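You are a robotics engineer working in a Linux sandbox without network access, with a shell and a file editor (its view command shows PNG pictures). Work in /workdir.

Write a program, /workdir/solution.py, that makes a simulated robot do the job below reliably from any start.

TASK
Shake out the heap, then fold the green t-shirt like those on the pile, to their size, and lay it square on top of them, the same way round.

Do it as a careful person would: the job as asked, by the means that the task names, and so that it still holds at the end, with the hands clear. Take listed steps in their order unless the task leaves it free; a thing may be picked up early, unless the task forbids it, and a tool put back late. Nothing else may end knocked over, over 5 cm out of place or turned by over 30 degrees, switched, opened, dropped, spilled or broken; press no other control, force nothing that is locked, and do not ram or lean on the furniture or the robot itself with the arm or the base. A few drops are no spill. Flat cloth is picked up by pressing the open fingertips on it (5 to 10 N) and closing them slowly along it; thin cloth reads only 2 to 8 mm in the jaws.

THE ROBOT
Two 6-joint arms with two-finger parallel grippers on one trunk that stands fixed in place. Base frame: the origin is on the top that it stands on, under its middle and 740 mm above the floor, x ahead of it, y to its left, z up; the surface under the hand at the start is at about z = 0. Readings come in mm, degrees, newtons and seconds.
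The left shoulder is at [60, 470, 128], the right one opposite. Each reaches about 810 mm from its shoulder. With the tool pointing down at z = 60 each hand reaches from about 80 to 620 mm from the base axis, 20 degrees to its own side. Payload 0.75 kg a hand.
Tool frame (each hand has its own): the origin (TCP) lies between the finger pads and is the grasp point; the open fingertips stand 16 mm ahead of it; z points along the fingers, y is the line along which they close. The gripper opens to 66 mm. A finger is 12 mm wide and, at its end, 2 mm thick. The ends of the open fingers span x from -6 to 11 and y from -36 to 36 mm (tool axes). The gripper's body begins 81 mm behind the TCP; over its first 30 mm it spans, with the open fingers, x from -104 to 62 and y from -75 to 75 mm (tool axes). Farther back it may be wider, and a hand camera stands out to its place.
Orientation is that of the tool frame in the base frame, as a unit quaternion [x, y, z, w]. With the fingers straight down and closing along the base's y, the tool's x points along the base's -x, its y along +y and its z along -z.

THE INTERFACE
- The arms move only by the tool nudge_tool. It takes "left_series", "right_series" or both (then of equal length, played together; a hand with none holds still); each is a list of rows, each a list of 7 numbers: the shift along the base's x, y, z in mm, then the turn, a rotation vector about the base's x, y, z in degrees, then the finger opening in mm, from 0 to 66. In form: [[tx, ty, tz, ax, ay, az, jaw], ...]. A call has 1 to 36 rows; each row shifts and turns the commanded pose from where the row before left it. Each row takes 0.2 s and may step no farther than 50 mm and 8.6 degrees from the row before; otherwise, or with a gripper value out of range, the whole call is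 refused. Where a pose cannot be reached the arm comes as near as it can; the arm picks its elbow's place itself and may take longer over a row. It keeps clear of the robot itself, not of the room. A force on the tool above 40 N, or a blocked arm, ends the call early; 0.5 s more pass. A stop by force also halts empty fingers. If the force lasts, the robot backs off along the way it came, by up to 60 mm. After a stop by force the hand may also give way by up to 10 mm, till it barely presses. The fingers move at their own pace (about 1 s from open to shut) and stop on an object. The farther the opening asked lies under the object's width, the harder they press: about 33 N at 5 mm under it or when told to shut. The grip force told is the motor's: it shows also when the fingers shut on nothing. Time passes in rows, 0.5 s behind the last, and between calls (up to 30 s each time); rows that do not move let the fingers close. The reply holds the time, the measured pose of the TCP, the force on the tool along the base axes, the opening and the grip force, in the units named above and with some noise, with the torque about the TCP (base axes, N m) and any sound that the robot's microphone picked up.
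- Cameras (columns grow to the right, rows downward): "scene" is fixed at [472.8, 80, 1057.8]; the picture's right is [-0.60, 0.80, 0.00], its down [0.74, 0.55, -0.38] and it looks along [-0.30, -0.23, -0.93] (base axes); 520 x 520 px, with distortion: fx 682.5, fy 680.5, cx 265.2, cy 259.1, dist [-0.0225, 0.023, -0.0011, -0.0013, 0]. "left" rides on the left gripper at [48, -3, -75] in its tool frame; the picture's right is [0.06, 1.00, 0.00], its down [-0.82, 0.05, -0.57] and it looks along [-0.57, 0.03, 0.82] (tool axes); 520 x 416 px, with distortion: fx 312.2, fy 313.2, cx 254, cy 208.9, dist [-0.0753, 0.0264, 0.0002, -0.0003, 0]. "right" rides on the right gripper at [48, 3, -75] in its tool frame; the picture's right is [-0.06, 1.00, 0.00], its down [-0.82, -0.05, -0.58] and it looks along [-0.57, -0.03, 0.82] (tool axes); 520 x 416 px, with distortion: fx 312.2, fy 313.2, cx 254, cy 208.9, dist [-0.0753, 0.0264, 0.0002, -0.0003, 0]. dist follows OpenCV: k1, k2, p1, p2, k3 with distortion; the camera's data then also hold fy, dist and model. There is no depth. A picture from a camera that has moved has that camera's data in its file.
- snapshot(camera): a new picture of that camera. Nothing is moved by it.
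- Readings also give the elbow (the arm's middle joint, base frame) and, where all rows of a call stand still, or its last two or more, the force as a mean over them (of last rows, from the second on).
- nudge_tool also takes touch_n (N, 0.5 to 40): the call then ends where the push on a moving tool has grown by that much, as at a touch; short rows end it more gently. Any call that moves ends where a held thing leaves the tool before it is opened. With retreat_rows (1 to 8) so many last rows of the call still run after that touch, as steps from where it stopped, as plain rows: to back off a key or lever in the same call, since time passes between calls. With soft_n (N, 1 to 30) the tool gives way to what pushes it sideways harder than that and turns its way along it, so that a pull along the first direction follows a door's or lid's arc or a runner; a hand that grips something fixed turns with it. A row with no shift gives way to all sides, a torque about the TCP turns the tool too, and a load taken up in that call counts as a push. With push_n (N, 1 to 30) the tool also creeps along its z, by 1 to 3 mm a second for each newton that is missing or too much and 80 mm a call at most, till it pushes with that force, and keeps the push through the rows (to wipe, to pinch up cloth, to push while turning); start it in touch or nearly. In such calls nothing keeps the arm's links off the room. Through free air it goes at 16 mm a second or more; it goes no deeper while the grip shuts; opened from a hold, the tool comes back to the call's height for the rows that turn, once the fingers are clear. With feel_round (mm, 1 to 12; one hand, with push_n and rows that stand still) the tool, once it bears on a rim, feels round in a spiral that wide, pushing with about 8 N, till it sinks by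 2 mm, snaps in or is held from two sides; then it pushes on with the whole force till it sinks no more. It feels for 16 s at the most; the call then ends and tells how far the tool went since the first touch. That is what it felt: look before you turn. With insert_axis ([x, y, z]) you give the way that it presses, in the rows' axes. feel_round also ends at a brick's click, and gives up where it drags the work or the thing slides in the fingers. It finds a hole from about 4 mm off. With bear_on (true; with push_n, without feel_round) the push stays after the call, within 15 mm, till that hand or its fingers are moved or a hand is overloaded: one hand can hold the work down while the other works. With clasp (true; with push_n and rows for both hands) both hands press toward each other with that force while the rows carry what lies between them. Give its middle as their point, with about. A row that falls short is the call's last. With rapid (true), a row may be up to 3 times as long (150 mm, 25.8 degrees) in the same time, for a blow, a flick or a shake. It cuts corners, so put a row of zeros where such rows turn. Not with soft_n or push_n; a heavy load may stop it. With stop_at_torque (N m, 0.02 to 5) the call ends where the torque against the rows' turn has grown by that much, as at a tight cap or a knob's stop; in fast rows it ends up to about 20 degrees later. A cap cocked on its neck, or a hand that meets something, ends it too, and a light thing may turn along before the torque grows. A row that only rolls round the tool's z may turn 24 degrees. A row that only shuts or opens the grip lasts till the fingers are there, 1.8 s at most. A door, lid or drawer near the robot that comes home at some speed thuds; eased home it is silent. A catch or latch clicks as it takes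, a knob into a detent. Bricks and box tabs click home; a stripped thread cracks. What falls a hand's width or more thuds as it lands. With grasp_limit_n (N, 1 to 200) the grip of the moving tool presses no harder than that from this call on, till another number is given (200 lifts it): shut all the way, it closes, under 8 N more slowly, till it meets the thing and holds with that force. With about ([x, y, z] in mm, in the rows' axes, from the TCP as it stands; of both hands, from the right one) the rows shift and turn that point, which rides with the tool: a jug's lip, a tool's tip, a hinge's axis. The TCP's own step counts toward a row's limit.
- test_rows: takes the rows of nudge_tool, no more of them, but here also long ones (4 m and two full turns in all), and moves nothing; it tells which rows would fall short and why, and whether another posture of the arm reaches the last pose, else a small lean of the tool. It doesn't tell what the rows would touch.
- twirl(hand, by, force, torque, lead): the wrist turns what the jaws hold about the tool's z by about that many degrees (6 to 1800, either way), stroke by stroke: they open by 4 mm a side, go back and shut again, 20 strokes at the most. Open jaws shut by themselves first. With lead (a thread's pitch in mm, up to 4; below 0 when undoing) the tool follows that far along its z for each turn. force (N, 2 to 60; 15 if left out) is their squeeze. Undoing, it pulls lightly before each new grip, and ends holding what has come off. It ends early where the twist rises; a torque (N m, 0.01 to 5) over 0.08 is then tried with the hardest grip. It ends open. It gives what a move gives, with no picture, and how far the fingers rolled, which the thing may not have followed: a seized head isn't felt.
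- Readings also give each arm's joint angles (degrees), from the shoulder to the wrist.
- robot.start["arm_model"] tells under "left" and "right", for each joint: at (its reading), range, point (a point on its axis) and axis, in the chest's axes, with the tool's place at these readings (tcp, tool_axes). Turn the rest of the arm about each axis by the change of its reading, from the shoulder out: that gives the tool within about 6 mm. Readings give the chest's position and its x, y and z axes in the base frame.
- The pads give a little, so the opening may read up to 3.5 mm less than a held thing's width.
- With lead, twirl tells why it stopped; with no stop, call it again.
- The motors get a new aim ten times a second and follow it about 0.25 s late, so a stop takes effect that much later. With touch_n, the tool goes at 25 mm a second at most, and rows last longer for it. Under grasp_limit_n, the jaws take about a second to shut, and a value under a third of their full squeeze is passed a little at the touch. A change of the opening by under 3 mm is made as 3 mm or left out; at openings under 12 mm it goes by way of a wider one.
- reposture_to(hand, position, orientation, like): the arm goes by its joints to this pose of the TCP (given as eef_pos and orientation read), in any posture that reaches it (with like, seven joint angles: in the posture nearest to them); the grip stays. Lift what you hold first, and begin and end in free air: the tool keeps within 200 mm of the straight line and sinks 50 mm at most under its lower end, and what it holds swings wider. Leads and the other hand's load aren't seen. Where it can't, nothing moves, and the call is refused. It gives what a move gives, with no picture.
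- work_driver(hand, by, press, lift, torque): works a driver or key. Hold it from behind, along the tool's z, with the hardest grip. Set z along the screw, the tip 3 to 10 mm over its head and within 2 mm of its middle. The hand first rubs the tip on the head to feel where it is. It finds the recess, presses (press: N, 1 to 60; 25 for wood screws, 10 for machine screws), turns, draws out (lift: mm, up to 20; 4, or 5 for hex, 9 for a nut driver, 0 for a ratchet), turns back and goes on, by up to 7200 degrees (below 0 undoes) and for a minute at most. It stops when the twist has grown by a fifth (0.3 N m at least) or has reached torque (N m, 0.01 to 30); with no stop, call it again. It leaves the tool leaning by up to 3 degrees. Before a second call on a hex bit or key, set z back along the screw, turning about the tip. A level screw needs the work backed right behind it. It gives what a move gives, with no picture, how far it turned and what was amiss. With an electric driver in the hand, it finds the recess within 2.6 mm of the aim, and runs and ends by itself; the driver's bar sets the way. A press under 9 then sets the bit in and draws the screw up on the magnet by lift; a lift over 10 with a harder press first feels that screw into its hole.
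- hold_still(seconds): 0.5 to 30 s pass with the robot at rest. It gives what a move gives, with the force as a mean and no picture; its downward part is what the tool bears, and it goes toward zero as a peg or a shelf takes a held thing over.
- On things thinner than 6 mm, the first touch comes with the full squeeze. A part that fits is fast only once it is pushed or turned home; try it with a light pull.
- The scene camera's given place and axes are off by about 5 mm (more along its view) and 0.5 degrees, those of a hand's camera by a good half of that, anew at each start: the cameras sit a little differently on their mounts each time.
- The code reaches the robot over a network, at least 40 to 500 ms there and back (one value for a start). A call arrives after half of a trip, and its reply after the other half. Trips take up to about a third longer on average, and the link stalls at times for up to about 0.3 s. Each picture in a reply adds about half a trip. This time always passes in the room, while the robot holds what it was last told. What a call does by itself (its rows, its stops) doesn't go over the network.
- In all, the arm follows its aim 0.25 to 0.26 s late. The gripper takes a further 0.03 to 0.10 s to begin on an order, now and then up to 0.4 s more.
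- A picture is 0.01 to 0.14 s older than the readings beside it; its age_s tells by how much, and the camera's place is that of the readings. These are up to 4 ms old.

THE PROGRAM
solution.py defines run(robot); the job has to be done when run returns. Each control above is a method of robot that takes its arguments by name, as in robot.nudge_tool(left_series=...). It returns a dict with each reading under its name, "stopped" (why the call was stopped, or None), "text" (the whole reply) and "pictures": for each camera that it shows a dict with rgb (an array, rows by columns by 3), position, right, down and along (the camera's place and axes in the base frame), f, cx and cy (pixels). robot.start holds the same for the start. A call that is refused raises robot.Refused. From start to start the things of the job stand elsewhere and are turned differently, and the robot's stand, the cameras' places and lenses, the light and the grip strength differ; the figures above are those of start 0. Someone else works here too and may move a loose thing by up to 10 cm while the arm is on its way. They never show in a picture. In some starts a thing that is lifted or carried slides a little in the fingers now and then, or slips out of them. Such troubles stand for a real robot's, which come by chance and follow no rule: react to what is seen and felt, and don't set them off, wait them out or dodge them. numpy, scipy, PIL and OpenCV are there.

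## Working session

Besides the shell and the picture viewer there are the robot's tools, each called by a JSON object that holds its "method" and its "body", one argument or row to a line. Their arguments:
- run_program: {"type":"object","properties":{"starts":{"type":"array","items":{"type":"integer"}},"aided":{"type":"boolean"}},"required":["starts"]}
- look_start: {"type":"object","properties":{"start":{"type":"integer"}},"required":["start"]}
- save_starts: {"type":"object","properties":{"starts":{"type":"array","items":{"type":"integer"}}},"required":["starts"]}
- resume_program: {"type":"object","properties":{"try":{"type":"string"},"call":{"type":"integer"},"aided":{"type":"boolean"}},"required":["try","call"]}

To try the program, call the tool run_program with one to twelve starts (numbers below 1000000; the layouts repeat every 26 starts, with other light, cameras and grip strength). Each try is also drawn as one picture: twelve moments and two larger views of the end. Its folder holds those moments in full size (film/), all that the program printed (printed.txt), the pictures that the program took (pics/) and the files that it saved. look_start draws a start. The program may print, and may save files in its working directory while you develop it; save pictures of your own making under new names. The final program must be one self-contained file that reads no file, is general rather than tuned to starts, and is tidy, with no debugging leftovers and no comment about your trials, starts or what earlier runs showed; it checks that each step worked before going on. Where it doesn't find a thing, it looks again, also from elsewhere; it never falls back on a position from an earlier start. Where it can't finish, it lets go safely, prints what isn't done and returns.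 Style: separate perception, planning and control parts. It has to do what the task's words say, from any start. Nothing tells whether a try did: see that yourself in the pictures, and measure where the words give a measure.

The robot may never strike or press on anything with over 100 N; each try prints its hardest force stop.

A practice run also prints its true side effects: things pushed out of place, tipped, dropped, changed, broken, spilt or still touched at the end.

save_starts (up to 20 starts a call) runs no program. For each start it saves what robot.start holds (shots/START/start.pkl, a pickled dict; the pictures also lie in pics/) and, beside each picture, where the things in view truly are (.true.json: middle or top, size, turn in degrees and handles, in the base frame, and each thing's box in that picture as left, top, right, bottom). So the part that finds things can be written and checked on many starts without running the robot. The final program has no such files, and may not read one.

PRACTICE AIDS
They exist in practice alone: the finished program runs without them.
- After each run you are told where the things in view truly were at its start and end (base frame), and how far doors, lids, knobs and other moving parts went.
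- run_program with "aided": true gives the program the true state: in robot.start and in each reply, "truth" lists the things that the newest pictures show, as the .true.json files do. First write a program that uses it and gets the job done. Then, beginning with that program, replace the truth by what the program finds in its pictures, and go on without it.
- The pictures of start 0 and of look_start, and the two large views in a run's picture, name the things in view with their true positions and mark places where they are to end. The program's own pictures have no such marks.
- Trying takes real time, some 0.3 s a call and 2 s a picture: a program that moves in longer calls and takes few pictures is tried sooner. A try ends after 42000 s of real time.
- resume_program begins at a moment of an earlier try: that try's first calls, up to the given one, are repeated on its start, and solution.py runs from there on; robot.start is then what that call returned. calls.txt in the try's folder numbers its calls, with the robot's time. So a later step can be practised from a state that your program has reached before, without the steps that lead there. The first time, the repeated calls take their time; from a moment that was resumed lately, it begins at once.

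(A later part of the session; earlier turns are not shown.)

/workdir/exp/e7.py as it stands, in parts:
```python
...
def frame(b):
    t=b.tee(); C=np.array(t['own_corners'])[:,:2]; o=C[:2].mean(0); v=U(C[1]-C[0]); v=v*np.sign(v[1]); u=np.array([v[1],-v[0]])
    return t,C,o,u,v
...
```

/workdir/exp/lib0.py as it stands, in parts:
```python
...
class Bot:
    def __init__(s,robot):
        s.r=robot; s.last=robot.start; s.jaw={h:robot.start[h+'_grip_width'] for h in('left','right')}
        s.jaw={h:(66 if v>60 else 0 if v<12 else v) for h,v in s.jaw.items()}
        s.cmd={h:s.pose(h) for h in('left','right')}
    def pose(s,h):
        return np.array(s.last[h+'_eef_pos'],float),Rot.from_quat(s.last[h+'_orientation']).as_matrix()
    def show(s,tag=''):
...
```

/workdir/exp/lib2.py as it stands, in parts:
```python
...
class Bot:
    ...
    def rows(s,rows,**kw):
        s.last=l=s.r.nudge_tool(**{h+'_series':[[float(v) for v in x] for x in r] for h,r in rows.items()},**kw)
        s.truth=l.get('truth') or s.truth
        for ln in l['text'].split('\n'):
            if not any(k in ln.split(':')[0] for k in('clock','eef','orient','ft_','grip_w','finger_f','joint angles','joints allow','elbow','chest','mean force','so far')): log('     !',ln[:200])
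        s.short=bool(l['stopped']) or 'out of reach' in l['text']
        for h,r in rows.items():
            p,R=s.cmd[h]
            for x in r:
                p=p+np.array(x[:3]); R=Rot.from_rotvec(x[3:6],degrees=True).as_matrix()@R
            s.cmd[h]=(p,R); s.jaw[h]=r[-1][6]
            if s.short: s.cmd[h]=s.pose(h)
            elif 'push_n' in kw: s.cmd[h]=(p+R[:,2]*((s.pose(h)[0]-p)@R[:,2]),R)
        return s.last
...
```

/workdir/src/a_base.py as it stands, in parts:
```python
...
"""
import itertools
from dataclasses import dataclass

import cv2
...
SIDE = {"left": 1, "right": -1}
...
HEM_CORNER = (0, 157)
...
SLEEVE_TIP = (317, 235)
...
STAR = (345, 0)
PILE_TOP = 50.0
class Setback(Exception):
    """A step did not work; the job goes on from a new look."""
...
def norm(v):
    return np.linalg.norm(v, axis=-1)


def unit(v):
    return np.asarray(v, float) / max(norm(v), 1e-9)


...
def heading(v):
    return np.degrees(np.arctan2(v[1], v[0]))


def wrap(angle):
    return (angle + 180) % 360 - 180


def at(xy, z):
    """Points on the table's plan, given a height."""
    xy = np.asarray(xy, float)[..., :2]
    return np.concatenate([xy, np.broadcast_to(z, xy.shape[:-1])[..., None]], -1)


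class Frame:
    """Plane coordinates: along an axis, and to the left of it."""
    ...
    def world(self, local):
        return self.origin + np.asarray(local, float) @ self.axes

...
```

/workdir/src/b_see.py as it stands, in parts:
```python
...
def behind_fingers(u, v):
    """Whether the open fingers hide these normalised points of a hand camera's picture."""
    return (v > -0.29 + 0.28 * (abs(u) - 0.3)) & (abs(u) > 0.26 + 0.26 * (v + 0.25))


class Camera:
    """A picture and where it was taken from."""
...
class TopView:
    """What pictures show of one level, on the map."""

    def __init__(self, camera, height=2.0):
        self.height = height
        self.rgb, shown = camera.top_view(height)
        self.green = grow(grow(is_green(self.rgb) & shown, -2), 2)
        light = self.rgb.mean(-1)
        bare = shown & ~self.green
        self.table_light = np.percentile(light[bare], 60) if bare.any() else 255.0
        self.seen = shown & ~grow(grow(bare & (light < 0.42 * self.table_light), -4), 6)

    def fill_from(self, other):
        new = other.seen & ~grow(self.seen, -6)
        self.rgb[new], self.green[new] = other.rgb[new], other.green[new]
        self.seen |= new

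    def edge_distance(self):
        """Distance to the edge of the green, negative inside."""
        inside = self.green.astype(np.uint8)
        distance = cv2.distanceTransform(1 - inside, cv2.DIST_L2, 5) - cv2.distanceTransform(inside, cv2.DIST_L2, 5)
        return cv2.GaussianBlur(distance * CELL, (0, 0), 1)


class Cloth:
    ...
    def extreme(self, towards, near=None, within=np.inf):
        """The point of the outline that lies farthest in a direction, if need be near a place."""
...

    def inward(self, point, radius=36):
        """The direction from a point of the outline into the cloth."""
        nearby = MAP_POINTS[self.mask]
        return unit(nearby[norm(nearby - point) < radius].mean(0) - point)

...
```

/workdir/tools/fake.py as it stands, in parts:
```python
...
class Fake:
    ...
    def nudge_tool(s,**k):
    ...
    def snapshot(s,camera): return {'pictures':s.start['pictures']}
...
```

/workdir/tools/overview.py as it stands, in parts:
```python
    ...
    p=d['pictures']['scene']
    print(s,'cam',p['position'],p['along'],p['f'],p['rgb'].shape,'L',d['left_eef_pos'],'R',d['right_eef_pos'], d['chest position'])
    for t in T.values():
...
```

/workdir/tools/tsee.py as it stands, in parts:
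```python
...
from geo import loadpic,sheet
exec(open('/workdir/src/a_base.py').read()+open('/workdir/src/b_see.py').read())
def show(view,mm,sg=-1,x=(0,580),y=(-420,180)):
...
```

View /workdir/view/a.png

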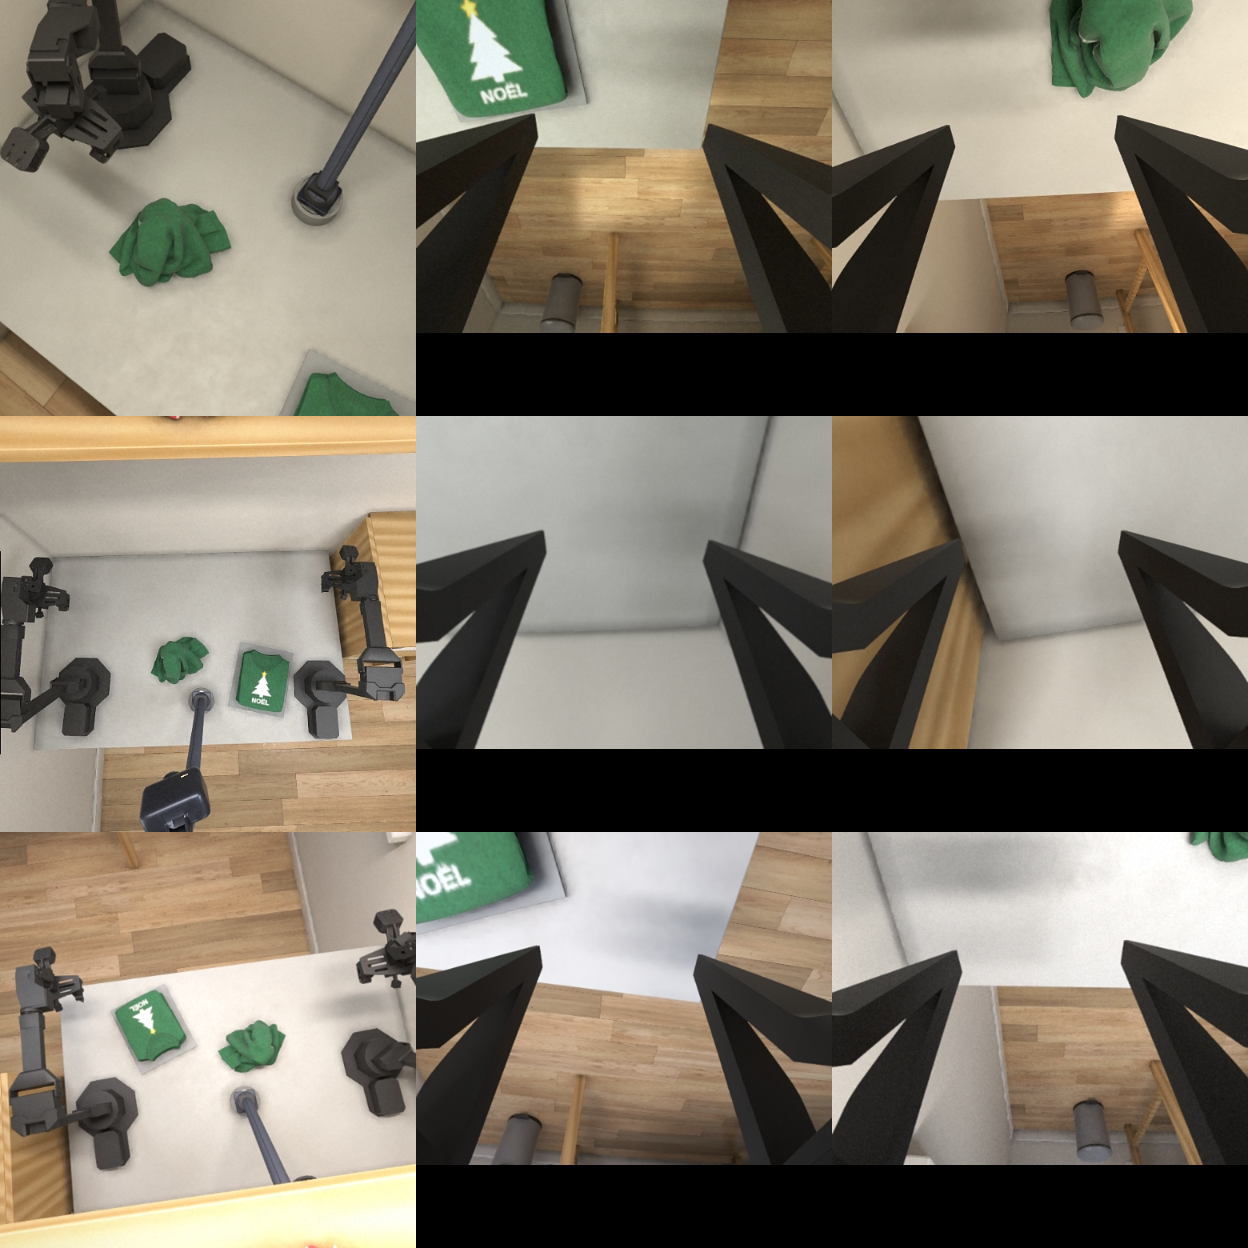

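```bash
cd /workdir && cat > src/c_plan.py <<'EOF'

# ----------------------------------------------------------------------------- planning: the arms
# A pose is six numbers: the place of the fingertips, then yaw (the heading of the ridge that the
# fingers pinch up), roll (about that ridge) and tilt (about the line along which they close).

TIP = 16.0
UPPER_ARM, UPPER_ARM_BEND, FOREARM, HAND_LENGTH = 305.9, 11.25, 300.0, 216.0
HAND_BALLS = np.array([[0, 22, -21, 12], [0, -22, -21, 12], [0, 28, -61, 20], [0, -28, -61, 20],
                       [0, 55, -113, 24], [0, -55, -113, 24], [0, 0, -130, 46], [0, 0, -176, 42],
                       [0, 0, -216, 46], [-60, 0, -131, 26], [-92, 0, -136, 32], [44, 0, -104, 20]], float)
BALL_RADII = np.r_[HAND_BALLS[:, 3], 48, 45, 42, 40, 40, 40]
ROOM_BACK, ROOM_FRONT, ROOM_SIDE = -190, 555, 548
ATTITUDES = np.stack(np.meshgrid(np.arange(0, 360, 15.0), np.arange(-60, 61, 12.0), np.arange(-55, 56, 11.0),
                                 indexing="ij"), -1)
APPROACH, HOVER = 130, 55
FORBIDDEN = 1e4


def euler(order, *angles):
    return Rotation.from_euler(order, np.stack(angles, -1), degrees=True).as_matrix()


def axes_of(poses):
    yaw, roll, tilt = np.reshape(poses, (-1, 6))[:, 3:].T
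    return euler("ZXY", yaw, roll, 180 - tilt)


def poses_of(tips, axes):
    yaw, roll, pitch = Rotation.from_matrix(axes).as_euler("ZXY", degrees=True).T
    return np.c_[tips, yaw, roll, wrap(180 - pitch)]


def shifted(poses, shift):
    return poses + np.r_[shift, np.zeros(6 - len(shift))]


def gaps(balls, others):
    """The free space between two arms."""
    squares = (balls ** 2).sum(-1)[..., None] + (others ** 2).sum(-1)[..., None, :]
    distance = np.sqrt(abs(squares - 2 * balls @ np.swapaxes(others, -1, -2)))
    return (distance - BALL_RADII[:, None] - BALL_RADII).min((-1, -2))


def tightness(slack):
    """The cost of having only this much room."""
    return np.where(slack < 0, FORBIDDEN - 100 * slack, 3 * np.exp(-np.maximum(slack, 0) / 8))


class Arm:
    """The joints and the bulk of one arm, with its elbow up."""

    def __init__(self, shoulder):
        self.shoulder = np.asarray(shoulder, float)

    def solve(self, poses):
        """The joint angles for poses, balls that enclose the arm, and how far the joints are from their ends."""
        tips, axes = np.reshape(poses, (-1, 6))[:, :3], axes_of(poses)
        wrist = tips - HAND_LENGTH * axes[:, :, 2] - self.shoulder
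        out, reach, swing = norm(wrist[:, :2]), norm(wrist), heading(wrist.T)

        def corner(link, other):
            return np.degrees(np.arccos(np.clip((link ** 2 + reach ** 2 - other ** 2) / (2 * link * reach), -1, 1)))

        slope = heading((wrist[:, 2], out))
        upper, lower = slope - corner(UPPER_ARM, FOREARM), slope + corner(FOREARM, UPPER_ARM)
        hand = np.swapaxes(euler("ZY", swing, lower), 1, 2) @ axes
        lift, elbow_angle = upper - UPPER_ARM_BEND, lower - upper + UPPER_ARM_BEND
        twist, spin = heading(hand[:, :, 2].T), heading((-hand[:, 2, 0], hand[:, 2, 1]))
        bend = np.degrees(np.arccos(np.clip(hand[:, 2, 2], -1, 1)))
        elbow = UPPER_ARM * euler("ZY", swing, upper)[:, :, 2]
        share = np.linspace(0, 0.85, 6)[:, None]
        balls = np.concatenate([tips[:, None] + HAND_BALLS[:, :3] @ np.swapaxes(axes, 1, 2),
                                self.shoulder + elbow[:, None] * (1 - share) + wrist[:, None] * share], 1)
        slack = np.min([596 - reach, out - 70, 3 * (68 - lift), 3 * (172 - elbow_angle), 3 * (bend - 10),
                        3 * (122 - bend), 150 - abs(twist), 162 - abs(spin)], axis=0)
        return np.c_[swing, lift, elbow_angle, twist, bend, spin], balls, slack

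    def poses(self, joints):
        swing, lift, elbow_angle, twist, bend, spin = np.reshape(joints, (-1, 6)).T
        forearm = euler("ZY", swing, lift + elbow_angle)
        axes = forearm @ euler("ZYZ", twist, bend, spin)
        wrist = UPPER_ARM * euler("ZY", swing, lift + UPPER_ARM_BEND)[:, :, 2] + FOREARM * forearm[:, :, 2]
        return poses_of(self.shoulder + wrist + HAND_LENGTH * axes[:, :, 2], axes)


@dataclass
class Hold:
    """A pinch and the way that the fingertips are to go with it."""

    track: np.ndarray       # from the pinch to where the cloth is let go
    ridge: float            # the best heading for the pinched ridge
    inward: np.ndarray      # where to try again if the fingers shut on nothing
    jaw: float = 30.0
    turn: object = 0.0      # of the cloth about the vertical, at each point of the track
    lean: object = 0.0      # the level part of the direction that the fingers should point in
    stiffness: float = 1.0  # how much it harms to twist the cloth against the fingers


def cheapest_attitudes(costs, stiffness):
    """The cheapest way through the grid of attitudes, one step at most from each stage to the next."""
    prices = (1.0 * stiffness, 0.3, 0.7 * stiffness)
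    totals = [costs[0]]
    for cost in costs[1:]:
        total = totals[-1]
        for axis, price in enumerate(prices):
            index = np.arange(total.shape[axis])
            before, after = (total.take(index + k, axis, mode="clip" if axis else "wrap") for k in (-1, 1))
            total = np.minimum(total, np.minimum(before, after) + price)
        totals.append(total + cost)
    shape = costs[0].shape
    steps = np.array(list(itertools.product((-1, 0, 1), repeat=3)))
    way = [np.argmin(totals[-1])]
    for total in totals[-2::-1]:
        near = np.ravel_multi_index((np.unravel_index(way[-1], shape) + steps).T, shape, mode=("wrap", "clip", "clip"))
        way.append(near[np.argmin(total.ravel()[near] + abs(steps) @ prices)])
    return totals[-1].min(), way[::-1]


class Options:
    """All attitudes that one hand could have along a hold, and what they cost.

    The stages are the approach, the hover, the points of the track and the retreat.
    """

    def __init__(self, planner, hand, hold):
        count = len(hold.track)
        home = planner.arms[hand].shoulder[:2]
        first, last = hold.track[0], hold.track[-1]
        points = np.vstack([first + at(25 * unit(home - first[:2]), APPROACH), first + (0, 0, HOVER),
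                            hold.track, last + at(15 * unit(home - last[:2]), 70)])
        stage = np.r_[0, 0, np.arange(count), count - 1]
        self.poses = np.concatenate(np.broadcast_arrays(points[:, None], ATTITUDES.reshape(-1, 3)), -1)
        self.poses[..., 3] += hold.ridge + np.broadcast_to(hold.turn, count)[stage, None]
        size = self.poses.shape[:2]
        slack, balls = planner.slack(hand, self.poses)
        self.balls = balls.reshape(*size, -1, 3)
        pointing = axes_of(self.poses)[:, :2, 2].reshape(*size, 2)
        lean = np.broadcast_to(hold.lean, (count, 2))[stage, None]
        self.costs = tightness(slack).reshape(size) + 30 / count * norm(pointing - lean) ** 2
        yaw, roll, tilt = ATTITUDES.reshape(-1, 3).T
        self.costs[2] += (FORBIDDEN * ((roll != 0) | (abs(tilt) > 45)) + (tilt / 22) ** 2
                          + 14 * hold.stiffness * np.sin(np.radians(yaw)) ** 2)
        self.stiffness = hold.stiffness

    def choose(self, others=None):
        """The cost, poses and balls of the best way that keeps clear of the other arm."""
        costs = self.costs.copy()
        if others is not None:
            for cost, balls, other in zip(costs, self.balls, others):
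                free = cost < FORBIDDEN
                cost[free] += tightness(gaps(balls[free], other) - 14)
        costs[2] += costs[1]
        total, way = cheapest_attitudes(np.delete(costs, 1, 0).reshape(-1, *ATTITUDES.shape[:3]), self.stiffness)
        chosen = np.arange(len(costs)), np.insert(way, 1, way[1])
        return total, self.poses[chosen], self.balls[chosen]


class Planner:
    """Finds poses and ways that the arms can take without touching each other or the room."""

    def __init__(self, start):
        self.arms = {h: Arm(np.add(start["arm_model"][h]["point"][1], start["chest position"])) for h in HANDS}
        self.pile = None
        self.mounts = {}
        for hand in HANDS:
            axes = Rotation.from_quat(start[hand + "_orientation"]).as_matrix()
            camera = Camera(start["pictures"][hand], True)
            self.mounts[hand] = (camera.position - start[hand + "_eef_pos"]) @ axes - (0, 0, TIP), camera.axes @ axes

    def slack(self, hand, poses):
        """How much room each pose leaves, and the balls that enclose the arm there."""
        _, balls, slack = self.arms[hand].solve(poses)
        plan, low = balls[..., :2], balls[..., 2] - BALL_RADII
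        front = ROOM_FRONT
        foot = np.where(low < 30, 105, np.where(low < 190, 65, -999))
        limits = [ROOM_SIDE - abs(plan[..., 1]), plan[..., 0] - ROOM_BACK, norm(plan) - np.where(low < 70, 52, 30),
                  norm(plan - self.arms[hand].shoulder[:2]) - foot]
        if self.pile is not None:
            outside = np.maximum(abs(self.pile.local(plan)) - self.pile.size / 2 - 6, 0)
            limits.append(np.hypot(norm(outside), np.maximum(balls[..., 2] - PILE_TOP, 0)))
            front = max(front, self.pile.corners()[:, 0].max() + 130)
        limits.append(front - plan[..., 0])
        return np.min([slack, low[:, 4:].min(1), (np.min(limits, axis=0) - BALL_RADII).min(1)], axis=0), balls

    def rest(self, hand):
        return np.array([330, 440 * SIDE[hand], 220, -6 * SIDE[hand], 0, 0], float)

    def carry(self, holds):
        """The cost of some holds and each hand's poses for them."""
        options = {hand: Options(self, hand, hold) for hand, hold in holds.items()}
        ways = {hand: options[hand].choose() for hand in holds}

        def total(ways):
            return sum(way[0] for way in ways.values())

        def in_turn(first, second):
            answer = options[second].choose(ways[first][2])
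            lead = options[first].choose(answer[2])
            return {first: lead, second: options[second].choose(lead[2]) if answer[0] >= FORBIDDEN else answer}

        if len(ways) == 2 and total(ways) < FORBIDDEN and gaps(ways["left"][2], ways["right"][2]).min() < 30:
            ways = min(in_turn(*HANDS), in_turn(*HANDS[::-1]), key=total)
        return total(ways), {hand: way[1] for hand, way in ways.items()}

    def swings(self, hand, start, goal):
        """Some free ways, by the joints, from one pose to another: their detour, poses and balls."""
        arm, share = self.arms[hand], np.linspace(0, 1, 31)[:, None]
        first, last = arm.solve([start, goal])[0]
        floor = np.minimum(np.minimum(start[2] + 250 * share, goal[2] + 250 * (1 - share)) - 6, APPROACH - 6).T
        need = min(0, *self.slack(hand, [start, goal])[0]) - 2
        found = []
        for scales in (np.linspace(0, 1, 60), np.linspace(0.5, 2.5, 600)):
            detours = np.random.default_rng(0).normal(size=(len(scales), 6)) * (12, 10, 14, 14, 18, 14) * scales[:, None]
            poses = arm.poses(first + (last - first) * share + np.sin(np.pi * share) * detours[:, None])
            slack, balls = self.slack(hand, poses)
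            poses, slack, balls = (a.reshape(len(scales), len(share), *a.shape[1:]) for a in (poses, slack, balls))
            free = (slack.min(1) > need) & (poses[..., 2] > floor).all(1)
            found += [(norm(detours[i]), poses[i], balls[i]) for i in np.flatnonzero(free)]
            if found:
                break
        found.sort(key=lambda way: way[0])
        return found[:3] + found[3::max(1, len(found) // 7)]

    def route(self, starts, goals):
        """Poses that bring the empty hands to their goals together, or None."""
        ways = [self.swings(h, starts[h], goals[h]) if h in goals else [(0, None, self.slack(h, starts[h])[1])]
                for h in HANDS]
        best, lowest = None, FORBIDDEN
        for left, right in itertools.product(*ways):
            gap = gaps(left[2], right[2])
            cost = 0.05 * (left[0] + right[0]) + tightness(gap.min() - min(10, gap[0] - 2, gap[-1] - 2))
            if cost < lowest:
                best, lowest = {h: way[1] for h, way in zip(HANDS, (left, right)) if h in goals}, cost
        return best

    def viewpoint(self, hand, points):
        """The cost and the pose from which the hand's camera sees most of these points from above."""
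        place, camera_axes = self.mounts[hand]
        attitudes = ATTITUDES.reshape(-1, 3)
        axes = axes_of(np.c_[0 * attitudes, attitudes])
        middle = points.mean(0)
        homeward = unit(self.arms[hand].shoulder[:2] - middle[:2])
        found = []
        for height, back in itertools.product((280, 340, 400), (-80, 0, 80)):
            eye = middle + at(back * homeward, height)
            poses = np.c_[eye - axes @ place, attitudes]
            local = (points - eye) @ axes @ camera_axes.T
            u, v = np.moveaxis(local[..., :2] / np.maximum(local[..., 2:], 1), -1, 0)
            lost = behind_fingers(1.15 * u, v + 0.05) | (abs(u) > 0.74) | (abs(v) > 0.6)
            cost = tightness(self.slack(hand, poses)[0]) + 20 * lost.mean(1) + abs(back) / 20 + height / 200
            found.append((cost.min(), poses[np.argmin(cost)]))
        return min(found, key=lambda view: view[0])

EOF
cat > src/c_ways.py <<'EOF'

# ----------------------------------------------------------------------------- planning: the cloth
# Each function returns alternatives; an alternative gives a hold for each hand that takes part.

HEM_LINE = 65
SLEEVE_SPAN, SHAKE_HEIGHT, SHAKE_DEPTH = 392, 395, 100
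LAY_OUT = [(150, 375), (70, 335), (0, 300), (3, 265), (45, 208), (90, 160), (140, 112), (185, 77), (230, 46), (272, 14)]
FLAP_HOLD = (383, 88)
SLEEVE_SLACK, HEM_SLACK, CROSS_SLACK = 30, 18, 30
SIDE_ARCH, SIDE_LEAN, SIDE_RIDGE, SIDE_INSET, SIDE_JAW = 0.42, 0.4, 0, 14, 30
CROSS_RIDGE, CROSS_JAW, CROSS_INSET = 0, 44, (22, 14)
STACK_LEAN, STACK_JAW, STACK_INSET = 0.5, 50, 17


def arch(start, end, rise, count=9):
    """Points on half an ellipse whose height is this share of its span."""
    angle = np.linspace(0, np.pi, count)[:, None]
    return start + (end - start) * (1 - np.cos(angle)) / 2 + np.sin(angle) * (0, 0, rise * norm((end - start)[:2]))


def trailing(track, amount):
    """A lean that grows along a track until the fingers point back at the cloth they have turned over."""
    return np.linspace(0, amount, len(track))[:, None] * unit(track[-4, :2] - track[-1, :2])


def either_way(first, second):
    return [dict(zip(HANDS, pair)) for pair in ((first, second), (second, first))]


def plan_shake_out(shirt, tips, goal):
    """Lifts the shirt by a left and a right tip, spreads it, and lays it down hem first along the goal's axis."""
    inward = [shirt.inward(tip) for tip in tips]
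    pinches = np.array(tips) + 20 * np.array(inward)
    middle, span = pinches.mean(0), norm(pinches[0] - pinches[1])
    swing = wrap(goal.angle + 90 - heading(pinches[0] - pinches[1]))
    top = goal.world((205, 0))
    shares, heights = np.array([0, 0, 0.05, 0.2, 0.4, 0.6, 0.8, 1, 1, 1]), [0, 60, 120, 190, 250, 310, 360]
    heights += [SHAKE_HEIGHT, SHAKE_HEIGHT - SHAKE_DEPTH, SHAKE_HEIGHT]
    holds = {}
    for hand, into in zip(HANDS, inward):
        side = SIDE[hand]
        frames = [Frame(middle + (top - middle) * s, goal.angle - swing * (1 - s)) for s in shares]
        lift = [at(f.world((0, side * (span + (SLEEVE_SPAN - span) * s ** 2) / 2)), z)
                for f, s, z in zip(frames, shares, heights)]
        lay = [at(goal.world((x, side * SLEEVE_SPAN / 2)), z) for x, z in LAY_OUT]
        progress = np.r_[shares, np.ones(len(lay))]
        turn = swing + wrap(frames[0].angle - 90 * side - heading(into))
        lean = 0.45 * progress[:, None] * -side * goal.across
        holds[hand] = Hold(np.array(lift + lay), heading(into), into, turn=turn * progress, lean=lean)
    return [holds]


def plan_open_collar(shirt, lie):
    """Takes the shoulders, which lie folded back on top, and turns them over."""
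    error = np.zeros(2) if shirt.star is None else shirt.star - lie.place(STAR)
    outward = lie.normal @ lie.frame.axes
    holds = {}
    for hand in HANDS:
        point = np.multiply(FLAP_HOLD, (1, SIDE[hand]))
        track = arch(at(lie.place(point) + error, 6), at(lie.frame.world(point), 10), 0.35)
        holds[hand] = Hold(track, heading(outward) + 90, outward, jaw=26)
    return [holds]


def plan_pull_hem(shirt, lie, goal):
    """Draws the shirt by the corners of its hem until that lies on the goal's origin."""
    holds = {}
    for hand in HANDS:
        side = SIDE[hand]
        outward = unit(side * lie.frame.across - lie.frame.along)
        corner = shirt.extreme(outward, lie.frame.world((0, side * HEM_CORNER[1])), 70)
        end = goal.world((18, side * (HEM_CORNER[1] - 20)))
        holds[hand] = Hold(arch(at(corner - 25 * outward, 0), at(end, 10), 0.15, 5), heading(outward), -outward,
                           stiffness=0.5)
    return [holds]


def plan_side_fold(shirt, frame, side, lines, goal):
    """Folds one side in by its sleeve and its hem.

    The fold runs at the distances `lines` from the centre line, at the hem and at the sleeve.
    On the way the shirt is drawn from its frame to the goal's.
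    """
    outward = side * frame.across
    tip = shirt.extreme(outward, frame.world(np.multiply(SLEEVE_TIP, (1, side))), 80)

    def hold(pinch, inward, reach, line, slack, lift):
        along = frame.local(pinch)[0]
        start, end = (goal.world((along, side * y)) for y in (reach, 2 * line - reach + slack))
        track = arch(at(start, 0), at(end, 16), SIDE_ARCH)
        track[:2, 2] = np.maximum(track[:2, 2], lift)
        track = np.vstack([at(pinch, 0), at(pinch, 0.7 * lift), track])
        return Hold(track, frame.angle + SIDE_RIDGE, inward, jaw=SIDE_JAW, lean=trailing(track, SIDE_LEAN))

    inward = shirt.inward(tip)
    dragged = norm(goal.origin - frame.origin) > 15
    sleeve = hold(tip + 22 * inward, inward, SLEEVE_TIP[1] - 24, lines[1], SLEEVE_SLACK, 66 if dragged else 22)
    alternatives = []
    for along in (28, 70):
        edge = shirt.edge(frame, along, side) - SIDE_INSET
        hem = hold(frame.world((along, side * edge)), -outward, edge, lines[0], HEM_SLACK, 16)
        alternatives += either_way(sleeve, hem)
    return alternatives


def plan_cross_fold(shirt, strip, length):
    """Lays the hem end of the strip over its collar end, so that a packet of this length is left."""
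    hem = -strip.size[0] / 2
    travel = 2 * (strip.size[0] - length - CROSS_INSET[0]) - CROSS_SLACK
    holds = {}
    for hand in HANDS:
        side = SIDE[hand]
        across = side * (shirt.edge(strip, hem + 40, side) - CROSS_INSET[1])
        along = -shirt.edge(Frame(strip.origin, strip.angle + 90), across - 15 * side, 1) + CROSS_INSET[0]
        end = strip.world((hem + CROSS_INSET[0] + travel, across))
        track = arch(at(strip.world((along, across)), 6), at(end, 30), 0.38, 13)
        holds[hand] = Hold(track, strip.angle + CROSS_RIDGE, unit(strip.along - side * strip.across), jaw=CROSS_JAW)
    return [holds]


def plan_stacking(pinch, packet, goal):
    """Lifts the packet by the middle of its fold and lays it on the goal collar first, which turns its print up."""
    length = packet.size[0] - STACK_INSET
    rise = [pinch + at(packet.along * x, z) for x, z in ((0, 0), (10, 45), (30, 95), (60, 150), (100, 210), (130, 270))]
    end = STACK_INSET - packet.size[0] / 2
    way_down = ((1.1, 1.2), (1.08, 0.95), (0.9, 0.72), (0.7, 0.52), (0.5, 0.35), (0.3, 0.2), (0.15, 0.12), (0, 0.07))
    lay = [at(goal.world((end + x * length, 0)), PILE_TOP + z * length) for x, z in way_down]
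    over = np.linspace(at(rise[-1], lay[0][2]), lay[0], 10)[:-1]
    track = np.vstack([rise, over, lay])
    progress = np.r_[np.zeros(len(rise)), np.linspace(0, 1, len(over)), np.ones(len(lay))]
    lean = np.r_[np.zeros(len(track) - len(lay)), np.linspace(0, STACK_LEAN, len(lay))][:, None] * goal.along
    turn = wrap(goal.angle - packet.angle + 180)
    turns = [turn] if abs(turn) < 120 else [turn, turn - np.sign(turn) * 360]
    return [{hand: Hold(track, packet.angle + 90, packet.along, STACK_JAW, t * progress, lean, stiffness=12)}
            for hand in HANDS for t in turns]

EOF
cat > src/d_move.py <<'EOF'

# ----------------------------------------------------------------------------- control

OPEN, EMPTY, PRESS = 66.0, 1.0, 7.0


class Hands:
    """Moves the hands and keeps track of what they were last told."""

    def __init__(self, robot, planner):
        self.robot, self.planner, self.reading = robot, planner, robot.start
        self.aim = {hand: self.pose(hand) for hand in HANDS}
        self.jaw = {hand: OPEN for hand in HANDS}

    def pose(self, hand):
        axes = Rotation.from_quat([self.reading[hand + "_orientation"]]).as_matrix()
        return poses_of(self.reading[hand + "_eef_pos"] + TIP * axes[:, :, 2], axes)[0]

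    def holds(self, hand):
        return self.jaw[hand] == 0 and self.reading[hand + "_grip_width"] > EMPTY

    def camera(self, name):
        return Camera(self.robot.snapshot(camera=name)["pictures"][name], name in HANDS)

    def play(self, poses, **options):
        """Sends one row for each pose; raises Setback if the robot stops on the way."""
        for first in range(0, max(map(len, poses.values())), 36):
            series = {}
            for hand in poses:
                part = np.vstack([self.aim[hand], poses[hand][first:first + 36]])
                axes = axes_of(part)
                turns = Rotation.from_matrix(axes[1:] @ np.swapaxes(axes[:-1], 1, 2)).as_rotvec(degrees=True)
                shifts = np.diff(part[:, :3] - TIP * axes[:, :, 2], axis=0)
                series[hand + "_series"] = np.c_[shifts, turns, np.full(len(shifts), self.jaw[hand])].tolist()
                self.aim[hand] = part[-1]
            self.reading = self.robot.nudge_tool(**series, **options)
            if self.reading["stopped"] or "out of reach" in self.reading["text"]:
                self.aim.update({hand: self.pose(hand) for hand in poses})
                raise Setback(self.reading["stopped"] or "a pose was out of reach")

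    def move(self, waypoints, step=44.0, **options):
        """Goes through the waypoints together, by this many mm a row at most."""
        ways = {hand: np.vstack([self.aim[hand], way]) for hand, way in waypoints.items()}
        lengths = []
        for way in ways.values():
            way[:, 3] = np.unwrap(way[:, 3], period=360)
            axes = Rotation.from_matrix(axes_of(way))
            lengths += [norm(np.diff(way[:, :3], axis=0)) / step, np.degrees((axes[1:] * axes[:-1].inv()).magnitude()) / 7.5]
        clock = np.r_[0, np.cumsum(np.max(lengths, axis=0) + 1e-6)]
        ticks = np.linspace(0, clock[-1], int(clock[-1]) + 2)[1:]
        self.play({hand: np.transpose([np.interp(ticks, clock, c) for c in way.T]) for hand, way in ways.items()}, **options)

    def settle(self, goals):
        """Makes up for what the soft joints leave the fingertips short of their goals."""
        errors = {hand: goal[:2] - self.pose(hand)[:2] for hand, goal in goals.items()}
        if max(map(norm, errors.values())) > 3:
            self.move({hand: shifted(self.aim[hand], np.clip(error, -12, 12)) for hand, error in errors.items()})

    def travel(self, goals):
        """Takes the empty hands to these poses, one after the other if need be."""
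        goals = {h: goal for h, goal in goals.items() if norm(goal[:3] - self.aim[h][:3]) > 1
                 or norm(wrap(goal[3:] - self.aim[h][3:])) > 1}
        self.jaw.update({hand: OPEN for hand in goals})
        while goals:
            choices = [goals] + [{hand: goal} for hand, goal in goals.items() if len(goals) > 1]
            route = next(filter(None, (self.planner.route(self.aim, choice) for choice in choices)), None)
            if route is None:
                raise Setback("there is no free way for the hands")
            self.move(route)
            goals = {hand: goal for hand, goal in goals.items() if hand not in route}

    def rest(self, **others):
        """Takes the hands out of the scene camera's view, but for those that are given another pose."""
        self.travel({hand: others.get(hand, self.planner.rest(hand)) for hand in HANDS})

    def work_jaws(self, jaws, rows=1, **options):
        self.jaw.update(jaws)
        self.play({hand: np.tile(self.aim[hand], (rows, 1)) for hand in jaws}, **options)

    def pinch(self, poses, holds):
        """Presses the open fingertips on the cloth and shuts them; after a miss, again farther in."""
        missing = list(poses)
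        for attempt in range(3):
            jaws = {hand: holds[hand].jaw + 4 * attempt for hand in missing}
            goals = {hand: shifted(poses[hand], at(7 * attempt * holds[hand].inward, 10)) for hand in missing}
            self.jaw.update(jaws)
            self.move({hand: [shifted(goal, (0, 0, 25)), goal] for hand, goal in goals.items()}, step=14)
            self.settle(goals)
            self.work_jaws(jaws, rows=2, push_n=PRESS)
            self.work_jaws(dict.fromkeys(jaws, 0), push_n=PRESS)
            for hand in missing:
                pointing = axes_of(self.aim[hand])[0, :, 2]
                self.aim[hand] = shifted(self.aim[hand], pointing * ((self.pose(hand) - self.aim[hand])[:3] @ pointing))
            missing = [hand for hand in missing if not self.holds(hand)]
            if not missing:
                return
        raise Setback("the fingers shut on nothing")

    def carry(self, waypoints, step=30.0):
        self.move(waypoints, step)
        if not all(map(self.holds, waypoints)):
            raise Setback("the cloth slipped out of the fingers")

    def shake(self, times):
        stroke = np.array([-1, -1, 0, 0] * times)[:, None] * (0, 0, SHAKE_DEPTH, 0, 0, 0)
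        self.play({hand: self.aim[hand] + stroke for hand in HANDS}, rapid=True)

    def let_go(self, retreats):
        self.work_jaws({hand: self.reading[hand + "_grip_width"] + 20 for hand in retreats})
        self.move(retreats, step=25)

    def get_clear(self):
        """Sets down whatever is still held, opens the fingers and raises them off the cloth."""
        for hand in filter(self.holds, HANDS):
            low = np.tile(self.aim[hand], (12, 1))
            low[:, 2] = np.linspace(low[0, 2], min(low[0, 2], 40), len(low))
            slack = self.planner.slack(hand, low)[0]
            with suppress(Setback):
                self.move({hand: low[np.logical_and.accumulate(slack >= min(slack[0], 0))]})
        for hand in HANDS:
            if self.jaw[hand] == 0:
                with suppress(Setback):
                    self.work_jaws({hand: 30})
            if self.aim[hand][2] < APPROACH:
                with suppress(Setback):
                    homeward = unit(self.planner.arms[hand].shoulder[:2] - self.aim[hand][:2])
                    self.move({hand: shifted(self.aim[hand], at(20 * homeward, APPROACH - self.aim[hand][2]))})

EOF
python3 - <<'EOF'
import re
p='/workdir/src/a_base.py'; s=open(p).read()
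s=s.replace("import itertools\n","import itertools\nfrom contextlib import suppress\n")
s+='''
class Box(Frame):
    """The smallest rectangle round some points; its axis is the one nearest to the given angle."""

    def __init__(self, points, angle):
        found = cv2.minAreaRect(np.asarray(points, np.float32))[2]
        super().__init__((0, 0), angle + (found - angle + 45) % 90 - 45)
        local = self.local(points)
        self.origin, self.size = self.world((local.min(0) + local.max(0)) / 2), np.ptp(local, axis=0)

    def corners(self, margin=0):
        return self.world(np.array([(1, 1), (-1, 1), (-1, -1), (1, -1)]) * (self.size / 2 + margin))

'''
open(p,'w').write(s)
p='/workdir/src/b_see.py'; s=open(p).read()
s=s.replace('''    def inward(self, point''','''    def edge(self, frame, along, side):
        """How far the cloth reaches to one side of the frame's axis, at this distance along it."""
        local = frame.local(self.outline)
        miss = abs(local[:, 0] - along)
        miss[side * local[:, 1] < side * frame.local(self.centre)[1]] = np.inf
        return (side * local[miss < miss.min() + 6, 1]).max()

    def inward(self, point''')
open(p,'w').write(s)
EOF
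python3 -c "
import pickle
s=pickle.load(open('/workdir/shots/0/start.pkl','rb')); print(s.keys()); print(s['arm_model']['left']['point'], s['chest position'])"
```

```text
dict_keys(['stopped', 'text', 'clock', 'left_eef_pos', 'left_orientation', 'left_ft_force', 'left_ft_torque', 'left_grip_width', 'left_finger_force', 'left_joint angles', 'left_elbow', 'right_eef_pos', 'right_orientation', 'right_ft_force', 'right_ft_torque', 'right_grip_width', 'right_finger_force', 'right_joint angles', 'right_elbow', 'chest position', 'chest axes', 'pictures', 'arm_model'])
[[60.0, 470.0, -48.0], [60.0, 470.0, 0.0], [60.0, 470.0, 0.0], [110.6, 470.3, 301.7], [304.1, 471.2, 352.4], [400.8, 471.7, 377.7], [398.7, 471.7, 273.0]] [-0.3, 0.0, 127.8]
```

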